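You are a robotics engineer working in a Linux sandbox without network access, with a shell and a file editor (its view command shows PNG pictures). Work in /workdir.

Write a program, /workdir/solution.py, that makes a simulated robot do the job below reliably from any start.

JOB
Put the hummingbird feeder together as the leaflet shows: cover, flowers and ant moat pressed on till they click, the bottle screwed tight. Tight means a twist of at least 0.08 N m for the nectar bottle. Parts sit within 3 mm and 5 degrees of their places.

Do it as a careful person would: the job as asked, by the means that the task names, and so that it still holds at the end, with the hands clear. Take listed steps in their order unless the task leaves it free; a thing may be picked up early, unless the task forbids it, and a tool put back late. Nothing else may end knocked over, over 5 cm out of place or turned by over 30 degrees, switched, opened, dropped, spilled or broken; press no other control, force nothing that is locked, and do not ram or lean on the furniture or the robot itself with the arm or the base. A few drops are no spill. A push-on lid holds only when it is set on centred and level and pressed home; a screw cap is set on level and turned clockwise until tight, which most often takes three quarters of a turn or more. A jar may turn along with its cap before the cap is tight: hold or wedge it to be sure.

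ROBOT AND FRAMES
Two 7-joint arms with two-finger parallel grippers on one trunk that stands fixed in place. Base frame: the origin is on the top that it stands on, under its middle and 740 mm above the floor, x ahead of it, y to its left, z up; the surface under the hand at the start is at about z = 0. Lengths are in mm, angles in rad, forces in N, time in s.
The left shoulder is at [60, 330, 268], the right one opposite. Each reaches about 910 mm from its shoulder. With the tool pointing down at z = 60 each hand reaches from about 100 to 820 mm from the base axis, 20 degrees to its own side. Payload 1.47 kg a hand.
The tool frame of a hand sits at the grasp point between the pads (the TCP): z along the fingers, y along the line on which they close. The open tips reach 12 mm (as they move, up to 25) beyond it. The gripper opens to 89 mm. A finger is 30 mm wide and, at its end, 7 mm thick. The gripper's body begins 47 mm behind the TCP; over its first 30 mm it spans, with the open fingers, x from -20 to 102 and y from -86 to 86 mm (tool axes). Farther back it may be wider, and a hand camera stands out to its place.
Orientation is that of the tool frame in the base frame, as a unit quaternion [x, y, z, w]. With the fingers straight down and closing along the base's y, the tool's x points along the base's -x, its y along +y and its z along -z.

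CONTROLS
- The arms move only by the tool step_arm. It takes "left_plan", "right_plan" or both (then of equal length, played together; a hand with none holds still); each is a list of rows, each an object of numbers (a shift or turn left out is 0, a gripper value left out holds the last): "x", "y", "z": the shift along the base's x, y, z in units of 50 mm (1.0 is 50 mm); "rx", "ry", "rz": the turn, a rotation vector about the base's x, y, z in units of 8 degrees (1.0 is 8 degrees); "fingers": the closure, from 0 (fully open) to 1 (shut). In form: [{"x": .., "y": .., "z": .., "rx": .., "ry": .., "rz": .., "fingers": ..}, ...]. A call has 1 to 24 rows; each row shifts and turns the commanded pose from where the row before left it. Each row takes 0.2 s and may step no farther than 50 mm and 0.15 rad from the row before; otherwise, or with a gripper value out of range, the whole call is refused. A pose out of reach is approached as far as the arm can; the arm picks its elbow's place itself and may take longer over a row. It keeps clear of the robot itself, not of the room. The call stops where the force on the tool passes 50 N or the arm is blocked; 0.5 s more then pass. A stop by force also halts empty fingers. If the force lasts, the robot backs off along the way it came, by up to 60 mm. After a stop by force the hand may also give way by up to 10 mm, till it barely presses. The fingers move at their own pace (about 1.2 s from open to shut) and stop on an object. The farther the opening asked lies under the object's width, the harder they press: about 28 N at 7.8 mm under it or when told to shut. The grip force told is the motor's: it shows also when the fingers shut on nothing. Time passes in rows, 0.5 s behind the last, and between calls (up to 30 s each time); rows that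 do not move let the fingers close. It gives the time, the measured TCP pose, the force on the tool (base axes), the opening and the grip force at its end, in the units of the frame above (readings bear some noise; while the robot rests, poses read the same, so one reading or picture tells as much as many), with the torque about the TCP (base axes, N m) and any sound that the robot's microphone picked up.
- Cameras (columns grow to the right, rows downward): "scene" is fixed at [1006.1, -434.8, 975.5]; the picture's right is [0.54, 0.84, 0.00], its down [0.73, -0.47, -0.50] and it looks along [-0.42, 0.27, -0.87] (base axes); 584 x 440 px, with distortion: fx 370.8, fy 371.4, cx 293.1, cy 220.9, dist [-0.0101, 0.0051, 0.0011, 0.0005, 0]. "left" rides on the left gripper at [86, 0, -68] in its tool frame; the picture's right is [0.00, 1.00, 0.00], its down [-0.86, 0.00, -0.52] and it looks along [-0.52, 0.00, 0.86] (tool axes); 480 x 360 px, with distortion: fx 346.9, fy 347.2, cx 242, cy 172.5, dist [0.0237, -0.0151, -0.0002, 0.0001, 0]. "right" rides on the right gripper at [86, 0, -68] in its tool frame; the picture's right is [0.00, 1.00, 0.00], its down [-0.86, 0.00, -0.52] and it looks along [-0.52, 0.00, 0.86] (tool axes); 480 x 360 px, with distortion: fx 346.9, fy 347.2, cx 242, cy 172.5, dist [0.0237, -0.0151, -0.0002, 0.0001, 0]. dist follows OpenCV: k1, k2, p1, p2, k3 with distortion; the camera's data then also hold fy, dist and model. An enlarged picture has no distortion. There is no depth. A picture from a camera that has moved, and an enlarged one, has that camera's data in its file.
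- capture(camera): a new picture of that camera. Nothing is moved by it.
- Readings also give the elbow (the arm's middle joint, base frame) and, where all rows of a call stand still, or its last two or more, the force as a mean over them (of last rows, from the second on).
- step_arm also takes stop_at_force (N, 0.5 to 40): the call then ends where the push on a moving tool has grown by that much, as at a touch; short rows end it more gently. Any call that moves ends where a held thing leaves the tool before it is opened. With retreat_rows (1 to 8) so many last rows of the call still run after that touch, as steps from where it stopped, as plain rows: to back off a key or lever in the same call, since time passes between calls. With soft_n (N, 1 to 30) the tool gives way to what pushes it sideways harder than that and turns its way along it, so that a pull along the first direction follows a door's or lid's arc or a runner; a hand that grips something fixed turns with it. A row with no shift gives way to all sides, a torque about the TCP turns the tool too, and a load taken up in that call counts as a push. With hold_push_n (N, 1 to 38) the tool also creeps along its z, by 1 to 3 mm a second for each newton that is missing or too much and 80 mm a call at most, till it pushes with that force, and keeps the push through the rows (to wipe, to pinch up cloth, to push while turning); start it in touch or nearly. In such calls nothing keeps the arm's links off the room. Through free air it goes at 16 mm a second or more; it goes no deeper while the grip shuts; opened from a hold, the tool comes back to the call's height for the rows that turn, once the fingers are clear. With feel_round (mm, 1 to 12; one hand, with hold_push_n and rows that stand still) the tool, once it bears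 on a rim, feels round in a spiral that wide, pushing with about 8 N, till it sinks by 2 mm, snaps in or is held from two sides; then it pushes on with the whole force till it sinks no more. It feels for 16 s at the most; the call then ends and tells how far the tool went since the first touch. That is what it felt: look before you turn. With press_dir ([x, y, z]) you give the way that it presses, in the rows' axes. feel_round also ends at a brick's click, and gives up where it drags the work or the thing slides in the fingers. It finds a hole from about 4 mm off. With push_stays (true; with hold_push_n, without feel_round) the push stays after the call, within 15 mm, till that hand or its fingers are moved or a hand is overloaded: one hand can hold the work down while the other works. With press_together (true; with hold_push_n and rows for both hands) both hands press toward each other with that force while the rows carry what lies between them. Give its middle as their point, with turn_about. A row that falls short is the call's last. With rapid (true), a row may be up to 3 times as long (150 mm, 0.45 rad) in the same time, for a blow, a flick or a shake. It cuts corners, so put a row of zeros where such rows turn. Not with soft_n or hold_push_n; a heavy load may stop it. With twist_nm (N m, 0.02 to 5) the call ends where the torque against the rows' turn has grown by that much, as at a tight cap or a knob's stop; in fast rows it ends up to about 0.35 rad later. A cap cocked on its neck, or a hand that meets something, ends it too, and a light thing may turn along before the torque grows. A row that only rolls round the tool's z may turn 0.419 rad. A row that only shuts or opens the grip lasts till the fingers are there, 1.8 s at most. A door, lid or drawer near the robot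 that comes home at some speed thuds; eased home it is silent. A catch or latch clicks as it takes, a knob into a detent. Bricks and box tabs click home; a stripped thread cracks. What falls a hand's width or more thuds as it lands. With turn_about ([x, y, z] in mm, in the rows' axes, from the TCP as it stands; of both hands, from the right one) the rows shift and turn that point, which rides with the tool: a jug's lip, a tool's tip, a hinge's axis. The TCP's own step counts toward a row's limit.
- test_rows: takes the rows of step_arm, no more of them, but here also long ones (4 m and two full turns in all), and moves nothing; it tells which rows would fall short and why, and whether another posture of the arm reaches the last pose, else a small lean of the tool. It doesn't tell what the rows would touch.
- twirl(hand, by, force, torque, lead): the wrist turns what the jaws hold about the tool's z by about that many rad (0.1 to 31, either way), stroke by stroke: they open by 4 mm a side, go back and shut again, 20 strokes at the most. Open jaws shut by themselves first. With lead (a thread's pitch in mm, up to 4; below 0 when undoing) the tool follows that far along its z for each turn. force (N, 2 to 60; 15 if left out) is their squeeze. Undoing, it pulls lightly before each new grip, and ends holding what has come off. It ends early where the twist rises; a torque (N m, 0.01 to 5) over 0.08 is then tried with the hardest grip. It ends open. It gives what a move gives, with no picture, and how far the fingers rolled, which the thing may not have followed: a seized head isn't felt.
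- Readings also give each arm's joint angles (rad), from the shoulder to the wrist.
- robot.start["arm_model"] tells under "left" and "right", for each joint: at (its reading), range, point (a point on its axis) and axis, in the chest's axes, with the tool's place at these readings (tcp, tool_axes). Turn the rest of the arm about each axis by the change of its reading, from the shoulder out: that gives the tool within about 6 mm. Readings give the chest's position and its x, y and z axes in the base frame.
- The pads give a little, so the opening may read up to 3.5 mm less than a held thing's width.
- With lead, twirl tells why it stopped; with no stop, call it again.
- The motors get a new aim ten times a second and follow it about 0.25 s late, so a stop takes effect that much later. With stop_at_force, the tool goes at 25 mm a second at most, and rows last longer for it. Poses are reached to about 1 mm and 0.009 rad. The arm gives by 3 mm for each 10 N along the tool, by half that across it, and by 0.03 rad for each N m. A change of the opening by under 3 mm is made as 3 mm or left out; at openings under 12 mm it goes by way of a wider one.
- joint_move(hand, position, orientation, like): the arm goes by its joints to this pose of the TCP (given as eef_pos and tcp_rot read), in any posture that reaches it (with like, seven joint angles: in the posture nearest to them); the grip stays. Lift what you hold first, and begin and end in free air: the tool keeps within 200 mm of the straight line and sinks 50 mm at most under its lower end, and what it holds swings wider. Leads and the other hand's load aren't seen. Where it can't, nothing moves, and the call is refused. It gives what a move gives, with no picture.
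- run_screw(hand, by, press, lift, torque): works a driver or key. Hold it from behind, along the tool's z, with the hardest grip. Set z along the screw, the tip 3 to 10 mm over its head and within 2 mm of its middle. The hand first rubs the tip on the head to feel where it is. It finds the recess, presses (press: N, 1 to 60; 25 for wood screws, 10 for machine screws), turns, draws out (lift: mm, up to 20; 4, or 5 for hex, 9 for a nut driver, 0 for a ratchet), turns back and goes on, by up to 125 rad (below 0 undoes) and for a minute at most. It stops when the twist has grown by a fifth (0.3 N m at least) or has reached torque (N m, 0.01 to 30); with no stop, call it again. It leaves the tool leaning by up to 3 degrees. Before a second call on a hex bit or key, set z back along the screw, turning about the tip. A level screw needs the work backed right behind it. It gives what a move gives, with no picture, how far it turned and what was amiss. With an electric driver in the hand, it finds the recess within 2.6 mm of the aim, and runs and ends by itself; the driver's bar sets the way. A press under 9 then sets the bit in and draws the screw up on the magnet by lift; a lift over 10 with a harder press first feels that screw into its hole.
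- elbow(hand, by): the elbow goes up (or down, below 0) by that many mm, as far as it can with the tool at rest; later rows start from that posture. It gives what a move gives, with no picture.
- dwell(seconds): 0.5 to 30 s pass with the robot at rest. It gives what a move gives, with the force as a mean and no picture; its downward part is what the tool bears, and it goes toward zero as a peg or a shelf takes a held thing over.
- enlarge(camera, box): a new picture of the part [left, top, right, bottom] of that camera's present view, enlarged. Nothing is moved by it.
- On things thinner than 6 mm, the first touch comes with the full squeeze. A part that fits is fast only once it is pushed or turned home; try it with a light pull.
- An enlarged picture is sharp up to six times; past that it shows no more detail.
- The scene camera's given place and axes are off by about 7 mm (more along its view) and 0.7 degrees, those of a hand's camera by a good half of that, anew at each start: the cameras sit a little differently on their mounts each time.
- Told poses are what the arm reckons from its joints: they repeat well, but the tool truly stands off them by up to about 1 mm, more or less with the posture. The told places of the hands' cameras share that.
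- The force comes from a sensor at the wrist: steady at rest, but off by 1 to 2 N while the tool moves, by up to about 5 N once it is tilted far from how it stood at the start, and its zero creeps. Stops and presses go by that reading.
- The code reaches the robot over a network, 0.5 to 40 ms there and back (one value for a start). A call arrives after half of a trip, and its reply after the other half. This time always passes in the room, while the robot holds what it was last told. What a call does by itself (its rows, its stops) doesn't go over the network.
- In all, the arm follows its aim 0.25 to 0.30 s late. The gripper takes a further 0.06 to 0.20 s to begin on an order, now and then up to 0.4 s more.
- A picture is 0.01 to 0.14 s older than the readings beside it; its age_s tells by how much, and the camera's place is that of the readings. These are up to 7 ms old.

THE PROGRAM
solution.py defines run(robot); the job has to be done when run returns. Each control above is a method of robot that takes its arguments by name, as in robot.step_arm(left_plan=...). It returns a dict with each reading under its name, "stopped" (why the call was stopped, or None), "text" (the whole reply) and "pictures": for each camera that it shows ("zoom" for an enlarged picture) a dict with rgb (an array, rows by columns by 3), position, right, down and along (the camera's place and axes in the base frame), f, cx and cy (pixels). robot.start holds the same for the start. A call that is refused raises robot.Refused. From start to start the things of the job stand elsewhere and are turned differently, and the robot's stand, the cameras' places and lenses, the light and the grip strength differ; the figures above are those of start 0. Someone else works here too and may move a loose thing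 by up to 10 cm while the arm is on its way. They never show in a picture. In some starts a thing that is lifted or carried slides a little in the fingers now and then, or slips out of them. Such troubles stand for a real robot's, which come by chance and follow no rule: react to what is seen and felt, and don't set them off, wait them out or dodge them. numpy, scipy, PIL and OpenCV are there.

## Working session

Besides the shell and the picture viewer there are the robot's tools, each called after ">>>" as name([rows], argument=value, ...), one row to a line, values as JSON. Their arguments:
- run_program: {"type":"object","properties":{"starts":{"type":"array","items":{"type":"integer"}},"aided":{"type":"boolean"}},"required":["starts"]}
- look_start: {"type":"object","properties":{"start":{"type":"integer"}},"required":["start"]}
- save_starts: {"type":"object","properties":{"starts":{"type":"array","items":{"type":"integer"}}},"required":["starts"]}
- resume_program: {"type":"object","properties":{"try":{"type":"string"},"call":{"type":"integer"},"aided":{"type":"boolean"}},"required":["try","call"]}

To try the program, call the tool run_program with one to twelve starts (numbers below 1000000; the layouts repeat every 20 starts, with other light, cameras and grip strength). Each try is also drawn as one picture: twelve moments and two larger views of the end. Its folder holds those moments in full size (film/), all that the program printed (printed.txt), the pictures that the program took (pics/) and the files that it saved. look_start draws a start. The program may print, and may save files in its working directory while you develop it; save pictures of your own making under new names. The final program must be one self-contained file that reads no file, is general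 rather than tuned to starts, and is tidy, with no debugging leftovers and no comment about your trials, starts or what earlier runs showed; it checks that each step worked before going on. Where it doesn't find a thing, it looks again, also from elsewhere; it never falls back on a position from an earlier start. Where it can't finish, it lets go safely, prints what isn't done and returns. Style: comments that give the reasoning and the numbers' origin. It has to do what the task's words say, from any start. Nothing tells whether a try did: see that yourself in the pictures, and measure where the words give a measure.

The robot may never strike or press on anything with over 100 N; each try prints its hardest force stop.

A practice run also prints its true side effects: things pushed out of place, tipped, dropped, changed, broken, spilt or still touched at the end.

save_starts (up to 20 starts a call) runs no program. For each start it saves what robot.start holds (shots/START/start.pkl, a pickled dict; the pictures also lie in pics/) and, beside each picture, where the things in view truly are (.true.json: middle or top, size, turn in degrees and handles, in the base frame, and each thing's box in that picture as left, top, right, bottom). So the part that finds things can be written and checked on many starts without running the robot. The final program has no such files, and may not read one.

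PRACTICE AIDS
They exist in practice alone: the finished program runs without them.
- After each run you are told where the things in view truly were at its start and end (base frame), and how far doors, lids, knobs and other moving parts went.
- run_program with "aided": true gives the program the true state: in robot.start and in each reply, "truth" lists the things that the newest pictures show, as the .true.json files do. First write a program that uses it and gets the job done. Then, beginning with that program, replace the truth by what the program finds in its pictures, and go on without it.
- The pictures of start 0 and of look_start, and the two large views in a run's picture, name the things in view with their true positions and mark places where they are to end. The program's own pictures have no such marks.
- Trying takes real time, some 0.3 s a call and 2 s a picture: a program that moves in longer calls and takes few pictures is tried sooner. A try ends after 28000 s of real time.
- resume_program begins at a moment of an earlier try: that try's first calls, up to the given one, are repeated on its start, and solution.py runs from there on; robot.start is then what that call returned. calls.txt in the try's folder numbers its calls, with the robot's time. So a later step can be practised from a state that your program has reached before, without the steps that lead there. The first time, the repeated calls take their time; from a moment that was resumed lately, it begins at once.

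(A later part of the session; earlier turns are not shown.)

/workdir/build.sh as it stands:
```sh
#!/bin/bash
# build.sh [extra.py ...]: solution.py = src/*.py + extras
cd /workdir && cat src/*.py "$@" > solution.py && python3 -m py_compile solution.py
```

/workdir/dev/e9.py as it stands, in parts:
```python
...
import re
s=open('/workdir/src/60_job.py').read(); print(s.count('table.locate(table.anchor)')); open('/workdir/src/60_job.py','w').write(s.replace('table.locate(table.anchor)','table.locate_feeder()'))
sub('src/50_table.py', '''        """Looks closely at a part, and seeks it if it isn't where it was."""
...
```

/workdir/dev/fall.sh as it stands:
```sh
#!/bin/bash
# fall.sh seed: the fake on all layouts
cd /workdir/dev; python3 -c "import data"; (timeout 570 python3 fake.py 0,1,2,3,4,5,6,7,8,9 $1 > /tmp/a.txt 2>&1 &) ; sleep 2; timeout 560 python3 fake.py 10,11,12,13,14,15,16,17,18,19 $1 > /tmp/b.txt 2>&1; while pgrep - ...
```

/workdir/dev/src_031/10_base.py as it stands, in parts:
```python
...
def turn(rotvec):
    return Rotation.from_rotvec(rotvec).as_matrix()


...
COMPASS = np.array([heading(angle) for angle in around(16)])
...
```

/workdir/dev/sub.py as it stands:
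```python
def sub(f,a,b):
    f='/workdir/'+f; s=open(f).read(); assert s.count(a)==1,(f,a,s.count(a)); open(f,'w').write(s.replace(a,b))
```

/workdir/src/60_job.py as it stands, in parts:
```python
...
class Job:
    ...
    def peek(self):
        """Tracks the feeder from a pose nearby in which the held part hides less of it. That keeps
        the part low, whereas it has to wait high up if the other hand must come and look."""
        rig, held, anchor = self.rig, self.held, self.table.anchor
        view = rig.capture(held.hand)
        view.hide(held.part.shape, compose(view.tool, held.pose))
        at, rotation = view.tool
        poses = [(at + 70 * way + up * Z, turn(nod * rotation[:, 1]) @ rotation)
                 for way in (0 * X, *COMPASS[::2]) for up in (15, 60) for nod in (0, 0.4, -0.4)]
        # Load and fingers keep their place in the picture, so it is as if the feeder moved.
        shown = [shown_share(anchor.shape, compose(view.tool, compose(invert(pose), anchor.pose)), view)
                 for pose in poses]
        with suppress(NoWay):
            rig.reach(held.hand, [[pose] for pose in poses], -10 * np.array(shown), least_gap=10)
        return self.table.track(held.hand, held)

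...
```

```bash
cd /workdir && export PYTHONPATH=dev:$PYTHONPATH && cat exp/dev.py && ./build.sh && time dev/fall.sh 1
```

```text
# ---- development layer: logs and overlays only
CAP = 900
def _dev():
    import os, sys, time, pickle, resource, traceback, builtins
    np.set_printoptions(precision=1, suppress=True, linewidth=250)
    G = globals(); log = open('log.txt', 'w'); st = dict(t=0, n=0, truth=[], k=0, fit=None); os.makedirs('ov', exist_ok=True); store = open('views.pkl', 'wb')
    def P(*a): builtins.print('%5.1f' % st['t'], *a, file=log, flush=True)
    def pr(*a): P('PRINT', *a); builtins.print('%.0f' % st['t'], *a)
    G['print'] = pr
    def wrap(cls, name):
        def deco(f):
            old = getattr(cls, name) if cls else G[name]
            new = lambda *a, **k: f(old, *a, **k)
            setattr(cls, name, new) if cls else G.__setitem__(name, new)
        return deco
    def where():
        f, names = sys._getframe(3), []
        while f and len(names) < 3:
            if f.f_code.co_name not in ('<lambda>', '_', 'step', '<genexpr>'): names.append(f.f_code.co_name)
            f = f.f_back
        return '<'.join(names)
    def keep(v):
        if not hasattr(v, 'id'):
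            v.id = st['k'] = st['k'] + 1
            d = {k: x for k, x in v.__dict__.items() if k not in ('logs', 'colours', 'robot_mask', 'rgb')}; d['png'] = cv2.imencode('.png', v.rgb)[1]; d['truth'] = st['truth']; d['t'] = st['t']; d['where'] = where()
            pickle.dump(('view', d), store); store.flush()
        return v
    def overlay(view, shape, pose, name, text):
        im = np.ascontiguousarray(view.rgb[:, :, ::-1]).copy(); im[view.robot_mask > 0] = im[view.robot_mask > 0] * 0.75 + (40, 10, 0)
        loc = contour(shape, pose, view, 5)[0]; W = pose[0] + loc @ pose[1].T
        for u, ok in zip(view.project(W), view.shows(W)):
            if abs(u).max() < 3000: cv2.circle(im, tuple(np.round(u * 8).astype(int).tolist()), 8, (0, 255, 0) if ok else (255, 0, 0), -1, shift=3)
        cv2.putText(im, text, (4, 20), 0, .6, (0, 255, 255), 2); cv2.imwrite('ov/%03d_%s.jpg' % (view.id, name), im)
        pickle.dump(('fit', dict(id=view.id, name=name, pose=pose, text=text, mask=np.packbits(view.robot_mask))), store); store.flush()
    def against(part, pose):
        c = part.shape.middle(pose); L = [t for t in st['truth'] if part.name in t['name']]
        if not L: return ''
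        t = min(L, key=lambda t: length(t['centre'] - c)); return 'err %s tilt %s' % (c - t['centre'], t['tilt'])
    @wrap(Rig, 'call')
    def _(old, self, control, **k):
        try: r = old(self, control, **k)
        except self.robot.Refused as e: P('REFUSED', control, where(), str(e)[:200]); raise
        st['t'] = r.get('time_s', st['t']); st['n'] += 1; st['truth'] = r.get('truth') or st['truth']
        if st['t'] > CAP: raise SystemError('time cap')
        if control == 'dwell': P('dwell', r['left_force'], r['right_force']); return r
        if control in ('capture', 'enlarge'):
            if r.get('heard'): P('HEARD', r['heard'])
            return r
        h = k.get('hand') or [x for x in k if 'plan' in x][0][:-5]; at, R = self.pose(h)
        extra = '|'.join(l for l in r['text'].split('\n') if not l.startswith(('left_', 'right_', 'chest', 'time_s', 'truth', 'stopped')) and 'joints allow' not in l)[:200]
        P('  #%d' % st['n'], where(), h[0], at, 'tilt %.0f' % np.degrees(angle_between(R[:, 2], -Z)), 'F', np.array(r[h + '_force']), 'Tz', self.twist(h), 'w', self.width(h), 'q7 %.2f' % self.spin(h), k.get('hold_push_n', ''), ('STOP ' + r['stopped'][:110]) if r['stopped'] else '', extra)
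        return r
    @wrap(Rig, 'view_of')
    def _(old, *a): return keep(old(*a))
    @wrap(Rig, 'calibrate')
    def _(old, self, hand):
        b = self.calibration[hand]; old(self, hand)
        if b != self.calibration[hand]: P('calib', hand, self.correction[hand][0], '%.2f' % self.calibration[hand])
    @wrap(Table, 'accept')
    def _(old, self, part, pose, share, view):
        w = where().split('<')[0]; w = sys._getframe(2).f_code.co_name
        P('SEE', w, part.name, 'v%d' % view.id, part.shape.middle(pose), 'tilt %.1f' % np.degrees(tilt_of(pose)), 'low %.1f' % part.shape.lowest(pose), 'share %.2f' % share, against(part, pose), 'LOW' if share <= part.kind.enough else '')
        overlay(view, part.shape, pose, w + '_' + part.name, '%.0fs %s %.2f' % (st['t'], w, share)); return old(self, part, pose, share, view)
    @wrap(None, 'fit')
    def _(old, shape, pose, views, *a, **k):
        r = old(shape, pose, views, *a, **k); st['fit'] = ((st['fit'] or [])[-1:] + [(r, views[-1])]); return r
    @wrap(None, 'measure_held')
    def _(old, shape, b, v):
        r, share = old(shape, b, v); part = sys._getframe(2).f_locals['held'].part; pose = compose(v.tool, r)
        P('HAND', part.name, 'v%d' % v.id, 'd', shape.middle(r) - shape.middle(b), np.degrees(turn_between(b[1], r[1])), 'share %.2f' % share, against(part, pose), 'LOW' if share < .5 else '')
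        pickle.dump(('fit', dict(id=v.id, name='guess_' + part.name, pose=b, text='')), store)
        overlay(v, shape, pose, 'hand_' + part.name, '%.0fs hand %.2f' % (st['t'], share)); return r, share
    @wrap(Table, 'spot')
    def _(old, self, views, parts, *a):
        old(self, views, parts, *a)
        for p in parts: P('SPOT', p.name, p.pose and p.place, 'v%d' % views[-1].id)
        if len(parts) > 1: P('leaflet', None if self.leaflet is None else self.leaflet.round().tolist(), 'tall', len(self.rig.obstacles['tall']))
    @wrap(Table, 'refine_board')
    def _(old, self, *a): r = old(self, *a); P('BOARD', self.board.place, '%.0f' % np.degrees(azimuth(self.board.pose[1][:, 0]))); return r
    @wrap(Job, 'plan')
    def _(old, self, part, targets):
        t0 = time.process_time(); r = old(self, part, targets)
        P('PLAN', part.name, r and (r[0], 'grip %d' % part.kind.grips.index(r[1]), r[2].place, r[2].tilt, r[2].seat is not None), 'cpu %.1f' % (time.process_time() - t0)); return r
    @wrap(Job, 'run')
    def _(old, self):
        try: old(self)
        except Exception: P(traceback.format_exc()); raise
        finally: P('END cpu %.0f' % time.process_time(), 'MB', resource.getrusage(0).ru_maxrss // 1024)
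_dev()
0 t=454 cpu=21 site=[460. -60.] bas~r0/0.0 rin>r0 cov>r40 flo>l14 flo>l14 floX flo~l124/NoneR flo~r124/None flo~r88/0.9 flo~r124/None flo>r29 flo~l88/0.9 flo>l14 botX bot~l112/None bot>l46 moa>l0 OK
1 t=322 cpu=8 site=[ 450. -144.] rin>r0 cov>r57 flo>r14 flo>r14 flo>r29 flo>r14 bot>l60 moa>l0 OK
2 t=315 cpu=6 site=[235. -60.] bas~r0/0.0 rin>r0 cov>l0 flo>l14 flo>l14 flo>l14 flo>l14 bot>l60 moa>l0 OK
3 t=353 cpu=15 site=[ 385. -225.] bas~r0/0.0 rin>r0 cov>r23 flo>l14 flo>l14 flo>l14 flo>l43 botX bot~l90/NoneR bot>l46 moa>l0 OK
4 t=322 cpu=7 site=[370. 180.] bas~r0/0.0 rin>r0 cov>r0 flo>r29 flo>l14 flo>l14 flo>l14 botX bot~l90/None bot>l60 moa>l0 OK
5 t=327 cpu=8 site=[205. 150.] bas~r0/0.0 rin>r0 cov>r23 flo>l29 flo>l14 flo>l14 flo>l14 botX bot~l69/None bot>l46 moa>l0 OK
6 t=297 cpu=7 site=[340. 240.] bas~l0/0.0 rin>l0 cov>l23 flo>l29 flo>l14 flo>l14 flo>l14 bot>l60 moa>l0 OK
7 t=309 cpu=8 site=[253. 237.] rin>r0 cov>r0 flo>l14 flo>l14 flo>l29 flo>l29 botX bot~l90/None bot>l60 moa>l0 OK
8 t=305 cpu=6 site=[476. -63.] rin>l0 cov>l0 floX flo~l88/0.9 flo>l14 flo>l29 flo>l14 flo>l14 bot>l46 moa>l23 OK
9 t=309 cpu=6 site=[340. 165.] bas~r0/0.0 rin>r0 cov>l0 flo>l29 flo>l14 flo>l14 flo>l14 bot>l46 moa>l0 OK
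10 t=296 cpu=6 site=[413. 233.] rin>l0 cov>l0 flo>l14 flo>l14 flo>l14 flo>l14 botX bot~l90/None bot>l60 moa>l0 OK
11 t=297 cpu=8 site=[422. 135.] rin>r0 cov>r0 flo>r14 flo>r14 flo>r14 flo>l14 bot>l46 moa>r0 OK
12 t=361 cpu=14 site=[ 325. -225.] bas~r0/0.0 rin>r0 cov>r0 floX flo~l14/0R flo>l14 flo~l29/0R flo>l14 flo>l14 flo>l14 bot>r46 "the bottle: the right hand finds no way there" bot>r60 moa>l23 OK
13 t=386 cpu=11 site=[325. 225.] bas~l0/0.0 rin>l0 cov>l0 flo>l14 flo>l14 floX flo~l98/NoneR flo>l14 flo~r88/0.9 flo>r14 botX bot~l90/None bot>l60 moa>r23 OK
14 t=325 cpu=8 site=[295. 195.] bas~r0/0.0 rin>r0 cov>r0 flo>l14 flo>l14 flo>l14 flo>l14 botX bot~l69/None bot>l60 moa>l23 OK
15 t=368 cpu=11 site=[235.  30.] bas~r0/0.0 rin>r0 cov>r23 flo>r14 floX flo~l98/NoneR flo>l14 flo>l14 flo~l88/0.9 flo>l14 botX bot~l69/None bot>l46 moa>l0 OK
16 t=350 cpu=27 site=[385.  75.] bas~r0/0.0 rin>r0 cov>r57 flo>l14 flo>l14 flo>l14 flo>l14 botX bot~r112/None bot>r46 moa>r0 OK
17 t=307 cpu=7 site=[340. 165.] bas~r0/0.0 rin>r0 cov>r0 flo>l14 flo>l43 flo>l14 flo>l29 bot>l60 moa>l0 OK
18 t=334 cpu=8 site=[500. -70.] rin>r0 cov>r57 flo>r14 flo>r14 flo>r14 flo>l14 botX bot~r90/None bot>r60 moa>r0 OK
19 t=336 cpu=8 site=[325. 195.] bas~r0/0.0 rin>r0 cov>r0 bot~l90/None flo>l14 flo>l14 flo>l14 flo>l14 bot>l60 moa>l0 OK
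real	1m51.856s
user	1m48.083s
sys	0m0.927s
```

```bash
cd /workdir && export PYTHONPATH=dev:$PYTHONPATH && python3 - <<'E'
from sub import sub
sub('src/60_job.py', """        poses = [(at + 70 * way + up * Z, turn(nod * rotation[:, 1]) @ rotation)
                 for way in (0 * X, *COMPASS[::2]) for up in (15, 60) for nod in (0, 0.4, -0.4)]
""", """        shifts = np.vstack([0 * X, 70 * COMPASS[::2], 120 * COMPASS[1::2]])
        poses = [(at + shift + up * Z, turn(nod * rotation[:, 1]) @ rotation)
                 for shift, up, nod in product(shifts, (15, 60), (0, 0.4, -0.4))]
""")
E
./build.sh exp/dev.py && cp -r src dev/src_032
```

```text
(no output)
```

>>> run_program(starts=[59,54,51,32,60,61,62,63,64,65,66,67], aided=true)

```text
start 59: the program ran to its end; ended at 435 s after 361 calls; force stops 0; side effects: none; picture: runs/032_start59/film.png
truly, at the start (base frame, mm): feeder basin middle [254.0, 212.0, 20.0], turned -24.0 degrees; perch ring middle [356.0, -26.0, 10.0], turned -85.0 degrees; feeder cover middle [401.0, -244.0, 15.0], turned 105.0 degrees; plastic flower middle [157.0, 508.0, 13.0], turned 42.0 degrees; plastic flower middle [439.0, 398.0, 13.0], turned -150.0 degrees; plastic flower middle [167.0, 457.0, 13.0], turned 167.0 degrees; plastic flower middle [234.0, 513.0, 24.0], turned 4.0 degrees; nectar bottle middle [204.0, 616.0, 39.0], turned 23.0 degrees; ant moat middle [344.0, 454.0, 28.0], turned -85.0 degrees; feeder leaflet middle [579.0, 191.0, 133.0], turned -88.0 degrees; drying board middle [240.0, 498.0, 28.0], turned -90.0 degrees
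truly, at the end (base frame, mm): feeder basin middle [336.0, 187.0, 20.0], turned -50.0 degrees; perch ring middle [336.0, 188.0, 28.0], turned -54.0 degrees; feeder cover middle [336.0, 187.0, 45.0], turned 146.0 degrees; plastic flower middle [344.0, 145.0, 58.0], turned -102.0 degrees; plastic flower middle [328.0, 229.0, 58.0], turned 124.0 degrees; plastic flower middle [294.0, 179.0, 58.0], turned -11.0 degrees; plastic flower middle [378.0, 196.0, 58.0], turned -126.0 degrees; nectar bottle middle [336.0, 187.0, 105.0], turned -159.0 degrees; ant moat middle [336.0, 187.0, 180.0], turned -130.0 degrees
256 the flowers: the fingers met something on their way to the flower
272 the flowers: the flower is not in the fingers as it should be
435 The feeder is assembled.

start 54: the program ran to its end; ended at 331 s after 277 calls; force stops 0; side effects: none; picture: runs/032_start54/film.png
truly, at the start (base frame, mm): feeder basin middle [246.0, 232.0, 20.0], turned -74.0 degrees; perch ring middle [314.0, -7.0, 10.0], turned -106.0 degrees; feeder cover middle [345.0, -256.0, 15.0], turned -179.0 degrees; plastic flower middle [373.0, 494.0, 13.0], turned -162.0 degrees; plastic flower middle [291.0, 384.0, 25.0], turned -42.0 degrees; plastic flower middle [163.0, 692.0, 13.0], turned 60.0 degrees; plastic flower middle [416.0, 147.0, 13.0], turned 166.0 degrees; nectar bottle middle [176.0, 602.0, 27.0], turned 157.0 degrees; ant moat middle [386.0, 295.0, 28.0], turned 108.0 degrees; drying board middle [269.0, 516.0, 28.0], turned -92.0 degrees; feeder leaflet middle [626.0, 254.0, 133.0], turned -88.0 degrees
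truly, at the end (base frame, mm): feeder basin middle [301.0, 189.0, 20.0], turned -92.0 degrees; perch ring middle [302.0, 190.0, 28.0], turned -90.0 degrees; feeder cover middle [301.0, 189.0, 45.0], turned -140.0 degrees; plastic flower middle [259.0, 192.0, 58.0], turned -133.0 degrees; plastic flower middle [305.0, 231.0, 58.0], turned -123.0 degrees; plastic flower middle [344.0, 185.0, 58.0], turned 121.0 degrees; plastic flower middle [298.0, 146.0, 58.0], turned 103.0 degrees; nectar bottle middle [301.0, 189.0, 105.0], turned 52.0 degrees; ant moat middle [301.0, 189.0, 180.0], turned 66.0 degrees
331 The feeder is assembled.

start 51: the program ran to its end; ended at 370 s after 342 calls; force stops 0; side effects: none; picture: runs/032_start51/film.png
truly, at the start (base frame, mm): feeder basin middle [422.0, 135.0, 20.0], turned 154.0 degrees; perch ring middle [212.0, -82.0, 10.0], turned 97.0 degrees; feeder cover middle [18.0, 148.0, 15.0], turned -92.0 degrees; plastic flower middle [588.0, -53.0, 13.0], turned -175.0 degrees; plastic flower middle [627.0, 29.0, 13.0], turned -93.0 degrees; plastic flower middle [365.0, -45.0, 13.0], turned -21.0 degrees; plastic flower middle [800.0, 172.0, 13.0], turned -164.0 degrees; nectar bottle middle [674.0, 193.0, 28.0], turned 138.0 degrees; ant moat middle [729.0, -131.0, 28.0], turned -64.0 degrees; feeder leaflet middle [560.0, -335.0, 133.0], turned 178.0 degrees; drying board middle [748.0, 110.0, 28.0], turned 180.0 degrees
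truly, at the end (base frame, mm): feeder basin middle [426.0, 133.0, 20.0], turned 146.0 degrees; perch ring middle [426.0, 134.0, 28.0], turned 36.0 degrees; feeder cover middle [426.0, 133.0, 45.0], turned -173.0 degrees; plastic flower middle [392.0, 159.0, 58.0], turned 127.0 degrees; plastic flower middle [400.0, 99.0, 58.0], turned -86.0 degrees; plastic flower middle [460.0, 106.0, 58.0], turned 17.0 degrees; plastic flower middle [452.0, 167.0, 58.0], turned 119.0 degrees; nectar bottle middle [426.0, 133.0, 105.0], turned 54.0 degrees; ant moat middle [426.0, 133.0, 180.0], turned -33.0 degrees
116 the cover: the right hand finds no way there
370 The feeder is assembled.

start 32: the program ran to its end; ended at 463 s after 413 calls; force stops 0; side effects: none; picture: runs/032_start32/film.png
truly, at the start (base frame, mm): feeder basin middle [262.0, -205.0, 20.0], turned -50.0 degrees; perch ring middle [359.0, -416.0, 10.0], turned 141.0 degrees; feeder cover middle [583.0, -534.0, 15.0], turned 82.0 degrees; plastic flower middle [137.0, -273.0, 13.0], turned 80.0 degrees; plastic flower middle [324.0, -106.0, 13.0], turned -165.0 degrees; plastic flower middle [41.0, -228.0, 25.0], turned 164.0 degrees; plastic flower middle [150.0, 59.0, 13.0], turned 168.0 degrees; nectar bottle middle [171.0, -121.0, 27.0], turned -170.0 degrees; feeder leaflet middle [554.0, -62.0, 133.0], turned -49.0 degrees
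truly, at the end (base frame, mm): feeder basin middle [325.0, -229.0, 20.0], turned -66.0 degrees; perch ring middle [324.0, -229.0, 28.0], turned 148.0 degrees; feeder cover middle [325.0, -229.0, 45.0], turned 103.0 degrees; plastic flower middle [302.0, -266.0, 58.0], turned 58.0 degrees; plastic flower middle [288.0, -207.0, 58.0], turned 112.0 degrees; plastic flower middle [362.0, -252.0, 58.0], turned -130.0 degrees; plastic flower middle [348.0, -193.0, 58.0], turned 59.0 degrees; nectar bottle middle [325.0, -229.0, 105.0], turned -99.0 degrees; ant moat middle [325.0, -229.0, 180.0], turned -91.0 degrees
463 The feeder is assembled.

start 60: the program ran to its end; ended at 488 s after 382 calls; force stops 0; side effects: none; picture: runs/032_start60/film.png
truly, at the start (base frame, mm): feeder basin middle [432.0, -124.0, 20.0], turned -155.0 degrees; perch ring middle [656.0, -168.0, 10.0], turned -83.0 degrees; feeder cover middle [872.0, -249.0, 15.0], turned -59.0 degrees; plastic flower middle [-26.0, -193.0, 13.0], turned 152.0 degrees; plastic flower middle [145.0, -29.0, 13.0], turned -149.0 degrees; plastic flower middle [273.0, -170.0, 13.0], turned 105.0 degrees; plastic flower middle [255.0, -51.0, 11.0], turned -11.0 degrees; nectar bottle middle [43.0, -188.0, 29.0], turned -134.0 degrees; ant moat middle [253.0, 2.0, 28.0], turned -83.0 degrees; feeder leaflet middle [459.0, 313.0, 133.0], turned -4.0 degrees; drying board middle [153.0, -109.0, 28.0], turned 0.0 degrees
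truly, at the end (base frame, mm): feeder basin middle [468.0, -55.0, 20.0], turned -150.0 degrees; perch ring middle [468.0, -55.0, 28.0], turned -77.0 degrees; feeder cover middle [468.0, -55.0, 45.0], turned 13.0 degrees; plastic flower middle [445.0, -92.0, 58.0], turned -116.0 degrees; plastic flower middle [432.0, -32.0, 58.0], turned -122.0 degrees; plastic flower middle [505.0, -78.0, 58.0], turned 99.0 degrees; plastic flower middle [491.0, -19.0, 58.0], turned 15.0 degrees; nectar bottle middle [468.0, -55.0, 105.0], turned 8.0 degrees; ant moat middle [468.0, -55.0, 180.0], turned -61.0 degrees
132 the flowers: the fingers missed the flower
488 The feeder is assembled.

start 61: the program ran to its end; ended at 428 s after 357 calls; force stops 0; side effects: none; picture: runs/032_start61/film.png
truly, at the start (base frame, mm): feeder basin middle [450.0, -144.0, 20.0], turned -85.0 degrees; perch ring middle [681.0, -142.0, 10.0], turned -8.0 degrees; feeder cover middle [869.0, -12.0, 15.0], turned -95.0 degrees; plastic flower middle [237.0, 52.0, 13.0], turned -54.0 degrees; plastic flower middle [361.0, 3.0, 13.0], turned -84.0 degrees; plastic flower middle [-7.0, -131.0, 25.0], turned -68.0 degrees; plastic flower middle [144.0, -121.0, 25.0], turned 65.0 degrees; nectar bottle middle [203.0, -191.0, 27.0], turned 17.0 degrees; ant moat middle [137.0, 71.0, 28.0], turned 46.0 degrees; feeder leaflet middle [513.0, 271.0, 133.0], turned -19.0 degrees; drying board middle [153.0, -110.0, 28.0], turned 0.0 degrees
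truly, at the end (base frame, mm): feeder basin middle [463.0, -141.0, 20.0], turned -99.0 degrees; perch ring middle [463.0, -142.0, 28.0], turned -60.0 degrees; feeder cover middle [463.0, -141.0, 45.0], turned 151.0 degrees; plastic flower middle [475.0, -182.0, 58.0], turned -43.0 degrees; plastic flower middle [504.0, -129.0, 58.0], turned 177.0 degrees; plastic flower middle [422.0, -152.0, 58.0], turned 127.0 degrees; plastic flower middle [451.0, -99.0, 58.0], turned -25.0 degrees; nectar bottle middle [463.0, -141.0, 105.0], turned -142.0 degrees; ant moat middle [463.0, -141.0, 180.0], turned -14.0 degrees
428 The feeder is assembled.

start 62: the program ran to its end; ended at 369 s after 310 calls; force stops 0; side effects: none; picture: runs/032_start62/film.png
truly, at the start (base frame, mm): feeder basin middle [194.0, 195.0, 20.0], turned 179.0 degrees; perch ring middle [386.0, 60.0, 10.0], turned -92.0 degrees; feeder cover middle [304.0, -222.0, 15.0], turned 177.0 degrees; plastic flower middle [394.0, 522.0, 13.0], turned -31.0 degrees; plastic flower middle [166.0, 563.0, 25.0], turned -167.0 degrees; plastic flower middle [383.0, 381.0, 13.0], turned -4.0 degrees; plastic flower middle [163.0, 67.0, 13.0], turned 133.0 degrees; nectar bottle middle [349.0, 444.0, 27.0], turned -8.0 degrees; ant moat middle [415.0, 321.0, 28.0], turned -177.0 degrees; drying board middle [194.0, 539.0, 28.0], turned -85.0 degrees; feeder leaflet middle [614.0, 249.0, 133.0], turned -93.0 degrees
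truly, at the end (base frame, mm): feeder basin middle [230.0, -64.0, 20.0], turned 167.0 degrees; perch ring middle [230.0, -64.0, 28.0], turned -102.0 degrees; feeder cover middle [230.0, -64.0, 45.0], turned 179.0 degrees; plastic flower middle [260.0, -34.0, 58.0], turned 177.0 degrees; plastic flower middle [200.0, -33.0, 58.0], turned 68.0 degrees; plastic flower middle [199.0, -94.0, 58.0], turned -126.0 degrees; plastic flower middle [260.0, -95.0, 58.0], turned -147.0 degrees; nectar bottle middle [230.0, -64.0, 105.0], turned 33.0 degrees; ant moat middle [230.0, -64.0, 180.0], turned 116.0 degrees
54 the ring: the fingers missed the basin
251 the bottle: the left hand finds no way there
369 The feeder is assembled.

start 63: the program ran to its end; ended at 387 s after 320 calls; force stops 0; side effects: none; picture: runs/032_start63/film.png
truly, at the start (base frame, mm): feeder basin middle [377.0, -45.0, 20.0], turned -107.0 degrees; perch ring middle [614.0, 10.0, 10.0], turned 92.0 degrees; feeder cover middle [811.0, -223.0, 15.0], turned 89.0 degrees; plastic flower middle [-34.0, -161.0, 13.0], turned -63.0 degrees; plastic flower middle [193.0, -202.0, 13.0], turned 98.0 degrees; plastic flower middle [130.0, -188.0, 13.0], turned 43.0 degrees; plastic flower middle [87.0, -129.0, 24.0], turned 119.0 degrees; nectar bottle middle [142.0, 14.0, 27.0], turned 146.0 degrees; ant moat middle [242.0, 94.0, 28.0], turned -87.0 degrees; feeder leaflet middle [454.0, 196.0, 76.0], turned -48.0 degrees; drying board middle [110.0, -108.0, 28.0], turned 0.0 degrees
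truly, at the end (base frame, mm): feeder basin middle [386.0, -214.0, 20.0], turned -126.0 degrees; perch ring middle [385.0, -213.0, 28.0], turned 112.0 degrees; feeder cover middle [386.0, -214.0, 45.0], turned 32.0 degrees; plastic flower middle [376.0, -256.0, 58.0], turned -17.0 degrees; plastic flower middle [395.0, -172.0, 58.0], turned 110.0 degrees; plastic flower middle [344.0, -204.0, 58.0], turned -14.0 degrees; plastic flower middle [427.0, -223.0, 58.0], turned -32.0 degrees; nectar bottle middle [386.0, -214.0, 105.0], turned 144.0 degrees; ant moat middle [386.0, -214.0, 180.0], turned -84.0 degrees
386 The feeder is assembled.

start 64: the program ran to its end; ended at 455 s after 384 calls; force stops 0; side effects: none; picture: runs/032_start64/film.png
truly, at the start (base frame, mm): feeder basin middle [285.0, 239.0, 20.0], turned -82.0 degrees; perch ring middle [211.0, 33.0, 10.0], turned 178.0 degrees; feeder cover middle [342.0, -215.0, 15.0], turned -113.0 degrees; plastic flower middle [169.0, 261.0, 13.0], turned 55.0 degrees; plastic flower middle [360.0, 533.0, 13.0], turned -51.0 degrees; plastic flower middle [260.0, 438.0, 12.0], turned -5.0 degrees; plastic flower middle [159.0, 633.0, 13.0], turned 24.0 degrees; nectar bottle middle [14.0, 796.0, 27.0], turned 153.0 degrees; ant moat middle [339.0, 464.0, 28.0], turned 10.0 degrees; feeder leaflet middle [615.0, 90.0, 133.0], turned -90.0 degrees; drying board middle [212.0, 538.0, 28.0], turned -93.0 degrees
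truly, at the end (base frame, mm): feeder basin middle [375.0, 176.0, 20.0], turned -111.0 degrees; perch ring middle [375.0, 178.0, 28.0], turned 116.0 degrees; feeder cover middle [375.0, 176.0, 45.0], turned -84.0 degrees; plastic flower middle [341.0, 203.0, 58.0], turned 28.0 degrees; plastic flower middle [348.0, 143.0, 58.0], turned -131.0 degrees; plastic flower middle [408.0, 149.0, 58.0], turned -66.0 degrees; plastic flower middle [402.0, 210.0, 58.0], turned -92.0 degrees; nectar bottle middle [375.0, 176.0, 105.0], turned 142.0 degrees; ant moat middle [375.0, 176.0, 180.0], turned -31.0 degrees
77 the ring: the fingers missed the ring
245 the flowers: the flower is no longer as it was
455 The feeder is assembled.

start 65: the program ran to its end; ended at 326 s after 275 calls; force stops 0; side effects: none; picture: runs/032_start65/film.png
truly, at the start (base frame, mm): feeder basin middle [206.0, 207.0, 20.0], turned -147.0 degrees; perch ring middle [304.0, -34.0, 10.0], turned 49.0 degrees; feeder cover middle [297.0, -250.0, 15.0], turned 0.0 degrees; plastic flower middle [143.0, 449.0, 25.0], turned -84.0 degrees; plastic flower middle [340.0, 297.0, 13.0], turned 176.0 degrees; plastic flower middle [316.0, 514.0, 13.0], turned 106.0 degrees; plastic flower middle [122.0, 586.0, 13.0], turned 38.0 degrees; nectar bottle middle [365.0, 421.0, 27.0], turned 91.0 degrees; ant moat middle [355.0, 202.0, 28.0], turned 147.0 degrees; feeder leaflet middle [632.0, 180.0, 133.0], turned -102.0 degrees; drying board middle [175.0, 502.0, 28.0], turned -93.0 degrees
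truly, at the end (base frame, mm): feeder basin middle [195.0, 147.0, 20.0], turned -148.0 degrees; perch ring middle [195.0, 147.0, 28.0], turned -2.0 degrees; feeder cover middle [195.0, 147.0, 45.0], turned -13.0 degrees; plastic flower middle [232.0, 169.0, 58.0], turned -150.0 degrees; plastic flower middle [218.0, 110.0, 58.0], turned 93.0 degrees; plastic flower middle [159.0, 124.0, 58.0], turned 110.0 degrees; plastic flower middle [173.0, 183.0, 58.0], turned -59.0 degrees; nectar bottle middle [195.0, 147.0, 105.0], turned 11.0 degrees; ant moat middle [195.0, 147.0, 180.0], turned 98.0 degrees
326 The feeder is assembled.

start 66: the program ran to its end; ended at 382 s after 316 calls; force stops 0; side effects: none; picture: runs/032_start66/film.png
truly, at the start (base frame, mm): feeder basin middle [379.0, 250.0, 20.0], turned -126.0 degrees; perch ring middle [361.0, 22.0, 10.0], turned -93.0 degrees; feeder cover middle [170.0, -179.0, 15.0], turned 111.0 degrees; plastic flower middle [177.0, 438.0, 13.0], turned 167.0 degrees; plastic flower middle [173.0, 613.0, 25.0], turned -85.0 degrees; plastic flower middle [298.0, 463.0, 13.0], turned -90.0 degrees; nectar bottle middle [116.0, 578.0, 27.0], turned 74.0 degrees; ant moat middle [392.0, 459.0, 28.0], turned 48.0 degrees; drying board middle [216.0, 542.0, 28.0], turned -83.0 degrees; feeder leaflet middle [632.0, 265.0, 133.0], turned -85.0 degrees
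truly, at the end (base frame, mm): feeder basin middle [299.0, 215.0, 20.0], turned 30.0 degrees; perch ring middle [299.0, 214.0, 28.0], turned -92.0 degrees; feeder cover middle [299.0, 215.0, 45.0], turned -107.0 degrees; plastic flower middle [320.0, 177.0, 58.0], turned 134.0 degrees; plastic flower middle [337.0, 235.0, 58.0], turned 132.0 degrees; plastic flower middle [262.0, 194.0, 58.0], turned -177.0 degrees; plastic flower middle [279.0, 253.0, 58.0], turned 65.0 degrees; nectar bottle middle [299.0, 215.0, 105.0], turned -117.0 degrees; ant moat middle [299.0, 215.0, 180.0], turned -11.0 degrees
108 the cover: the left arm was stopped: stopped (left hand): the held thing left the tool; the commanded pose is now the measured one
382 The feeder is assembled.

start 67: the program ran to its end; ended at 318 s after 272 calls; force stops 0; side effects: none; picture: runs/032_start67/film.png
truly, at the start (base frame, mm): feeder basin middle [253.0, 237.0, 20.0], turned -7.0 degrees; perch ring middle [271.0, -3.0, 10.0], turned -113.0 degrees; feeder cover middle [390.0, -227.0, 15.0], turned -155.0 degrees; plastic flower middle [254.0, 572.0, 25.0], turned -39.0 degrees; plastic flower middle [120.0, 601.0, 13.0], turned 96.0 degrees; plastic flower middle [333.0, 579.0, 13.0], turned 88.0 degrees; plastic flower middle [384.0, 269.0, 13.0], turned 7.0 degrees; nectar bottle middle [116.0, 763.0, 27.0], turned -165.0 degrees; ant moat middle [357.0, 405.0, 28.0], turned 65.0 degrees; feeder leaflet middle [568.0, 170.0, 133.0], turned -106.0 degrees; drying board middle [231.0, 561.0, 28.0], turned -92.0 degrees
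truly, at the end (base frame, mm): feeder basin middle [265.0, 233.0, 20.0], turned -20.0 degrees; perch ring middle [264.0, 233.0, 28.0], turned -151.0 degrees; feeder cover middle [265.0, 233.0, 45.0], turned -125.0 degrees; plastic flower middle [273.0, 191.0, 58.0], turned -87.0 degrees; plastic flower middle [257.0, 276.0, 58.0], turned -69.0 degrees; plastic flower middle [307.0, 241.0, 58.0], turned 150.0 degrees; plastic flower middle [223.0, 226.0, 58.0], turned 41.0 degrees; nectar bottle middle [265.0, 233.0, 105.0], turned 134.0 degrees; ant moat middle [265.0, 233.0, 180.0], turned 4.0 degrees
57 the ring: the fingers missed the ring
318 The feeder is assembled.
```

```bash
cd /workdir; for d in runs/032_*; do echo "$d snaps $(grep -o 'snap' $d/log.txt | wc -l) pops $(grep -o '\bpop\b' $d/log.txt | wc -l) thud $(grep -o 'thud' $d/log.txt | wc -l) peek $(grep -c 'peek' $d/log.txt) twist $(grep tighten $d/log.txt | tail -1 | grep -o 'Tz [-0-9.]*') $(tail -1 $d/log.txt)"; done; cat dev/lg.sh; dev/lg.sh 032_start59 235 300 190
```

```text
runs/032_start32 snaps 6 pops 0 thud 0 peek 0 twist Tz 0.19 463.0 END cpu 40 MB 309
runs/032_start51 snaps 6 pops 0 thud 0 peek 0 twist Tz 0.19 369.5 END cpu 28 MB 306
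runs/032_start54 snaps 6 pops 0 thud 0 peek 0 twist Tz 0.22 331.3 END cpu 26 MB 298
runs/032_start59 snaps 6 pops 0 thud 0 peek 0 twist Tz 0.2 434.7 END cpu 33 MB 297
runs/032_start60 snaps 6 pops 0 thud 0 peek 0 twist Tz 0.15 488.0 END cpu 53 MB 328
runs/032_start61 snaps 6 pops 0 thud 0 peek 0 twist Tz 0.22 427.7 END cpu 32 MB 335
runs/032_start62 snaps 6 pops 0 thud 0 peek 0 twist Tz 0.19 369.3 END cpu 28 MB 298
runs/032_start63 snaps 6 pops 0 thud 0 peek 0 twist Tz 0.2 386.5 END cpu 34 MB 339
runs/032_start64 snaps 6 pops 0 thud 0 peek 0 twist Tz 0.2 455.3 END cpu 32 MB 299
runs/032_start65 snaps 6 pops 0 thud 0 peek 0 twist Tz 0.2 325.8 END cpu 26 MB 299
runs/032_start66 snaps 6 pops 0 thud 0 peek 0 twist Tz 0.23 382.3 END cpu 31 MB 300
runs/032_start67 snaps 6 pops 0 thud 0 peek 0 twist Tz 0.19 317.6 END cpu 25 MB 298
#!/bin/bash
# lg.sh run from to [width]
awk -v a=$2 -v b=$3 '$1+0>=a && $1+0<=b' /workdir/runs/$1/log.txt | sed 's/  */ /g; s/\[ /[/g; s/STOP stopped.*hand): the force on the tool changed.*/TOUCH/; s/ Tz [-0-9.]*//; s/array//' | cut -c1-${4:-140}
235.8 #198 joint_move<leg<reach l [342.5 153.1 119.9] tilt 14 F [-0.1 0.3 -0.2] w 13.9 q7 0.45 
235.8 HAND flower v58 d [-0.6 -0. -0.6] [-0. -0.1 0.1] share 0.85 err [0.7 -0.7 0.5] tilt 0 
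235.8 SEE follow cover v59 [326.2 194.8 45.1] tilt 0.1 low 30.1 share 0.97 err [1.2 -0.2 0.1] tilt 0 
237.2 dwell [-0.1, 0.2, -0.1] [0.0, -0.2, -0.1]
238.2 #202 feel<lower<insert l [342.2 154.2 107.8] tilt 14 F [-0.1 0.1 0. ] w 13.9 q7 0.44 
239.1 #203 feel<lower<insert l [342.5 153.1 99.6] tilt 14 F [-0.4 0. 0. ] w 13.9 q7 0.45 
240.6 #204 feel<lower<insert l [342.8 152.8 87.8] tilt 14 F [-0.1 0.2 1.2] w 13.9 q7 0.43 TOUCH
241.3 #205 line<shift<press l [342.8 153. 86.2] tilt 14 F [-1.4 0.1 4.7] w 13.9 q7 0.43 heard: snap
242.1 #206 line<shift<press l [342.8 153.1 86.2] tilt 14 F [-0.2 -1. 2.6] w 13.9 q7 0.43 
243.7 #207 fingers<release<click_in l [342.5 154. 85.4] tilt 14 F [-0.2 0.2 0. ] w 24.4 q7 0.43 
244.7 #208 line<release<click_in l [347.8 140. 140.6] tilt 14 F [-0.3 0.2 -0.3] w 24.4 q7 0.45 
246.9 #209 joint_move<leg<reach l [260.9 511.6 108.9] tilt 13 F [0. 0.2 -0.1] w 24.4 q7 0.53 
246.9 SEE identify flower v60 [235.1 514.8 23.8] tilt 41.7 low 11.4 share 1.00 err [0.1 0.8 -0.2] tilt 42 
246.9 SEE refine_board board v61 [240.4 501. 27.4] tilt 0.0 low -0.1 share 0.99 err [-0.6 3. -0.6] tilt 0 
246.9 BOARD [240.4 501. 27.4] -90
246.9 PLAN flower ('left', 'grip 1', ([366.1, 210.7, 45. ]), 0.0, True) cpu 0.2
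249.0 #212 fingers<pick<bring l [261.4 511.3 108.7] tilt 13 F [-0.1 0.1 -0.2] w 24.4 q7 0.53 
252.3 #213 joint_move<leg<reach l [232.1 558.7 95. ] tilt 27 F [-0.1 0. -0.3] w 24.4 q7 2.77 
252.3 SEE confirm flower v62 [235.2 514.6 24.3] tilt 41.7 low 11.9 share 0.99 err [0.2 0.6 0.3] tilt 42 
253.2 #215 line<pick<bring l [232.9 552.1 86.4] tilt 28 F [-0.4 0.1 -0.4] w 24.4 q7 2.77 
255.8 #216 feel<pick<bring l [233.8 535.3 52.3] tilt 27 F [-0.5 -0.6 1.6] w 24.4 q7 2.80 TOUCH
255.8 PRINT the flowers: the fingers met something on their way to the flower
259.1 #217 feel<recover<persist l [230.9 567.6 114.5] tilt 27 F [-0.4 0.1 -0.4] w 24.4 q7 2.76 
260.2 #218 joint_move<leg<reach l [235.1 530.9 111.6] tilt 16 F [-0.5 0.1 -0.4] w 24.4 q7 2.64 
260.2 SEE identify flower v63 [235.1 513.8 23.8] tilt 41.7 low 11.4 share 0.98 err [0.1 -0.2 -0.2] tilt 42 
260.2 SEE refine_board board v64 [241.2 500.1 27.3] tilt 0.0 low -0.2 share 1.00 err [0.2 2.1 -0.7] tilt 0 
260.2 BOARD [241.2 500.1 27.3] -90
260.2 PLAN flower ('left', 'grip 2', ([366.1, 210.7, 45. ]), 0.0, True) cpu 0.4
262.7 #221 fingers<pick<bring l [235. 530.8 111.8] tilt 16 F [-0.5 0.2 -0.3] w 24.4 q7 2.64 
266.1 #222 joint_move<leg<reach l [224.3 558.5 93. ] tilt 30 F [-0.4 0. -0.2] w 24.4 q7 0.26 
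266.1 SEE confirm flower v65 [235.2 516.4 24.3] tilt 41.7 low 11.8 share 0.82 err [0.2 2.4 0.3] tilt 42 
267.1 #224 line<pick<bring l [224.2 555.4 86. ] tilt 30 F [-0.4 -0.1 -0.3] w 24.4 q7 0.25 
269.4 #225 feel<pick<bring l [232.2 533.8 46.7] tilt 30 F [-0.5 0.2 -0.3] w 24.4 q7 0.29 
270.6 #226 fingers<pick<bring l [232. 533.7 46.5] tilt 30 F [-1.1 -0.2 -0.2] w 13.9 q7 0.29 
271.7 #227 line<lift<pick l [232.7 534.1 102.1] tilt 30 F [-0.6 0. -0.2] w 13.9 q7 0.20 
271.7 HAND flower v66 d [-0.1 -0. 0. ] [0. -0.1 -0.1] share 0.41 err [-0.4 4.7 -0.5] tilt 39 LOW
271.7 PRINT the flowers: the flower is not in the fingers as it should be
275.0 #229 joint_move<leg<reach l [440.9 341. 187.9] tilt 12 F [-0.3 0.3 -0.2] w 13.9 q7 0.21 
277.7 #230 joint_move<leg<reach l [355.2 -73.1 184.3] tilt 14 F [-0.5 0.2 -0.4] w 13.9 q7 0.33 
279.6 #231 joint_move<leg<reach l [354.7 -73.4 74.9] tilt 14 F [-0.4 0.3 -0.3] w 13.9 q7 0.40 
281.8 #232 feel<put_down<recover l [353.7 -73.5 43.6] tilt 14 F [-0.3 0. 0.1] w 13.9 q7 0.42 TOUCH
282.9 #233 fingers<release<put_down l [353.7 -73.5 43.5] tilt 14 F [-0.5 0.1 -0.2] w 24.8 q7 0.42 
283.9 #234 line<release<put_down l [348.3 -59.7 96.1] tilt 14 F [-0.5 0.4 -0.1] w 24.8 q7 0.39 
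286.9 #235 joint_move<leg<reach l [348.7 -75.8 101.4] tilt 1 F [-0.3 0.2 -0.3] w 24.8 q7 2.20 
286.9 SEE identify flower v67 [352.4 -75.2 12.3] tilt 0.0 low -0.0 share 0.99 err [0.4 0.8 -0.7] tilt 0 
286.9 PLAN flower ('left', 'grip 0', ([366.1, 210.7, 45. ]), 0.0, True) cpu 0.2
288.8 #237 fingers<pick<bring l [348.6 -75.7 101.4] tilt 1 F [-0.1 0.2 -0.4] w 24.8 q7 2.20 
289.9 #238 joint_move<leg<reach l [352.1 -75. 93.8] tilt 0 F [-0.3 -0.1 -0.1] w 24.8 q7 2.32 
289.9 SEE confirm flower v68 [352.7 -75.4 12.4] tilt 0.1 low 0.1 share 0.99 err [0.7 0.6 -0.6] tilt 0 
290.8 #240 line<pick<bring l [352.7 -76.1 83.1] tilt 1 F [-0.6 0.2 -0.1] w 24.8 q7 2.30 
293.2 #241 feel<pick<bring l [352.9 -74.9 38.1] tilt 0 F [-0.5 0.2 -0.1] w 24.8 q7 2.31 
294.5 #242 fingers<pick<bring l [352.9 -74.9 38.1] tilt 0 F [-0.3 0.1 0. ] w 13.5 q7 2.30 
295.6 #243 line<lift<pick l [353.1 -74.4 92.3] tilt 0 F [-0.8 0.4 -0.4] w 13.5 q7 2.30 
295.6 HAND flower v69 d [-0.1 -0. 0. ] [-0. -0.3 0.1] share 0.84 err [1.1 0.3 0.1] tilt 0 
297.5 #245 joint_move<leg<reach l [366.5 210.9 117.8] tilt 0 F [-0.2 -0.1 -0.1] w 13.5 q7 2.37 
297.5 HAND flower v70 d [0.1 -0. -0.1] [-0. -0.4 0.1] share 0.85 err [0.2 0.9 0.5] tilt 0 
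297.5 SEE follow cover v71 [327.4 195.4 44.9] tilt 0.0 low 29.9 share 0.97 err [0.4 0.4 -0.1] tilt 0 
298.9 dwell [-0.2, -0.1, -0.2] [0.1, -0.2, -0.1]
300.0 #249 feel<lower<insert l [367. 212.9 104.2] tilt 0 F [-0.4 -0.1 -0.1] w 13.5 q7 2.38 
```

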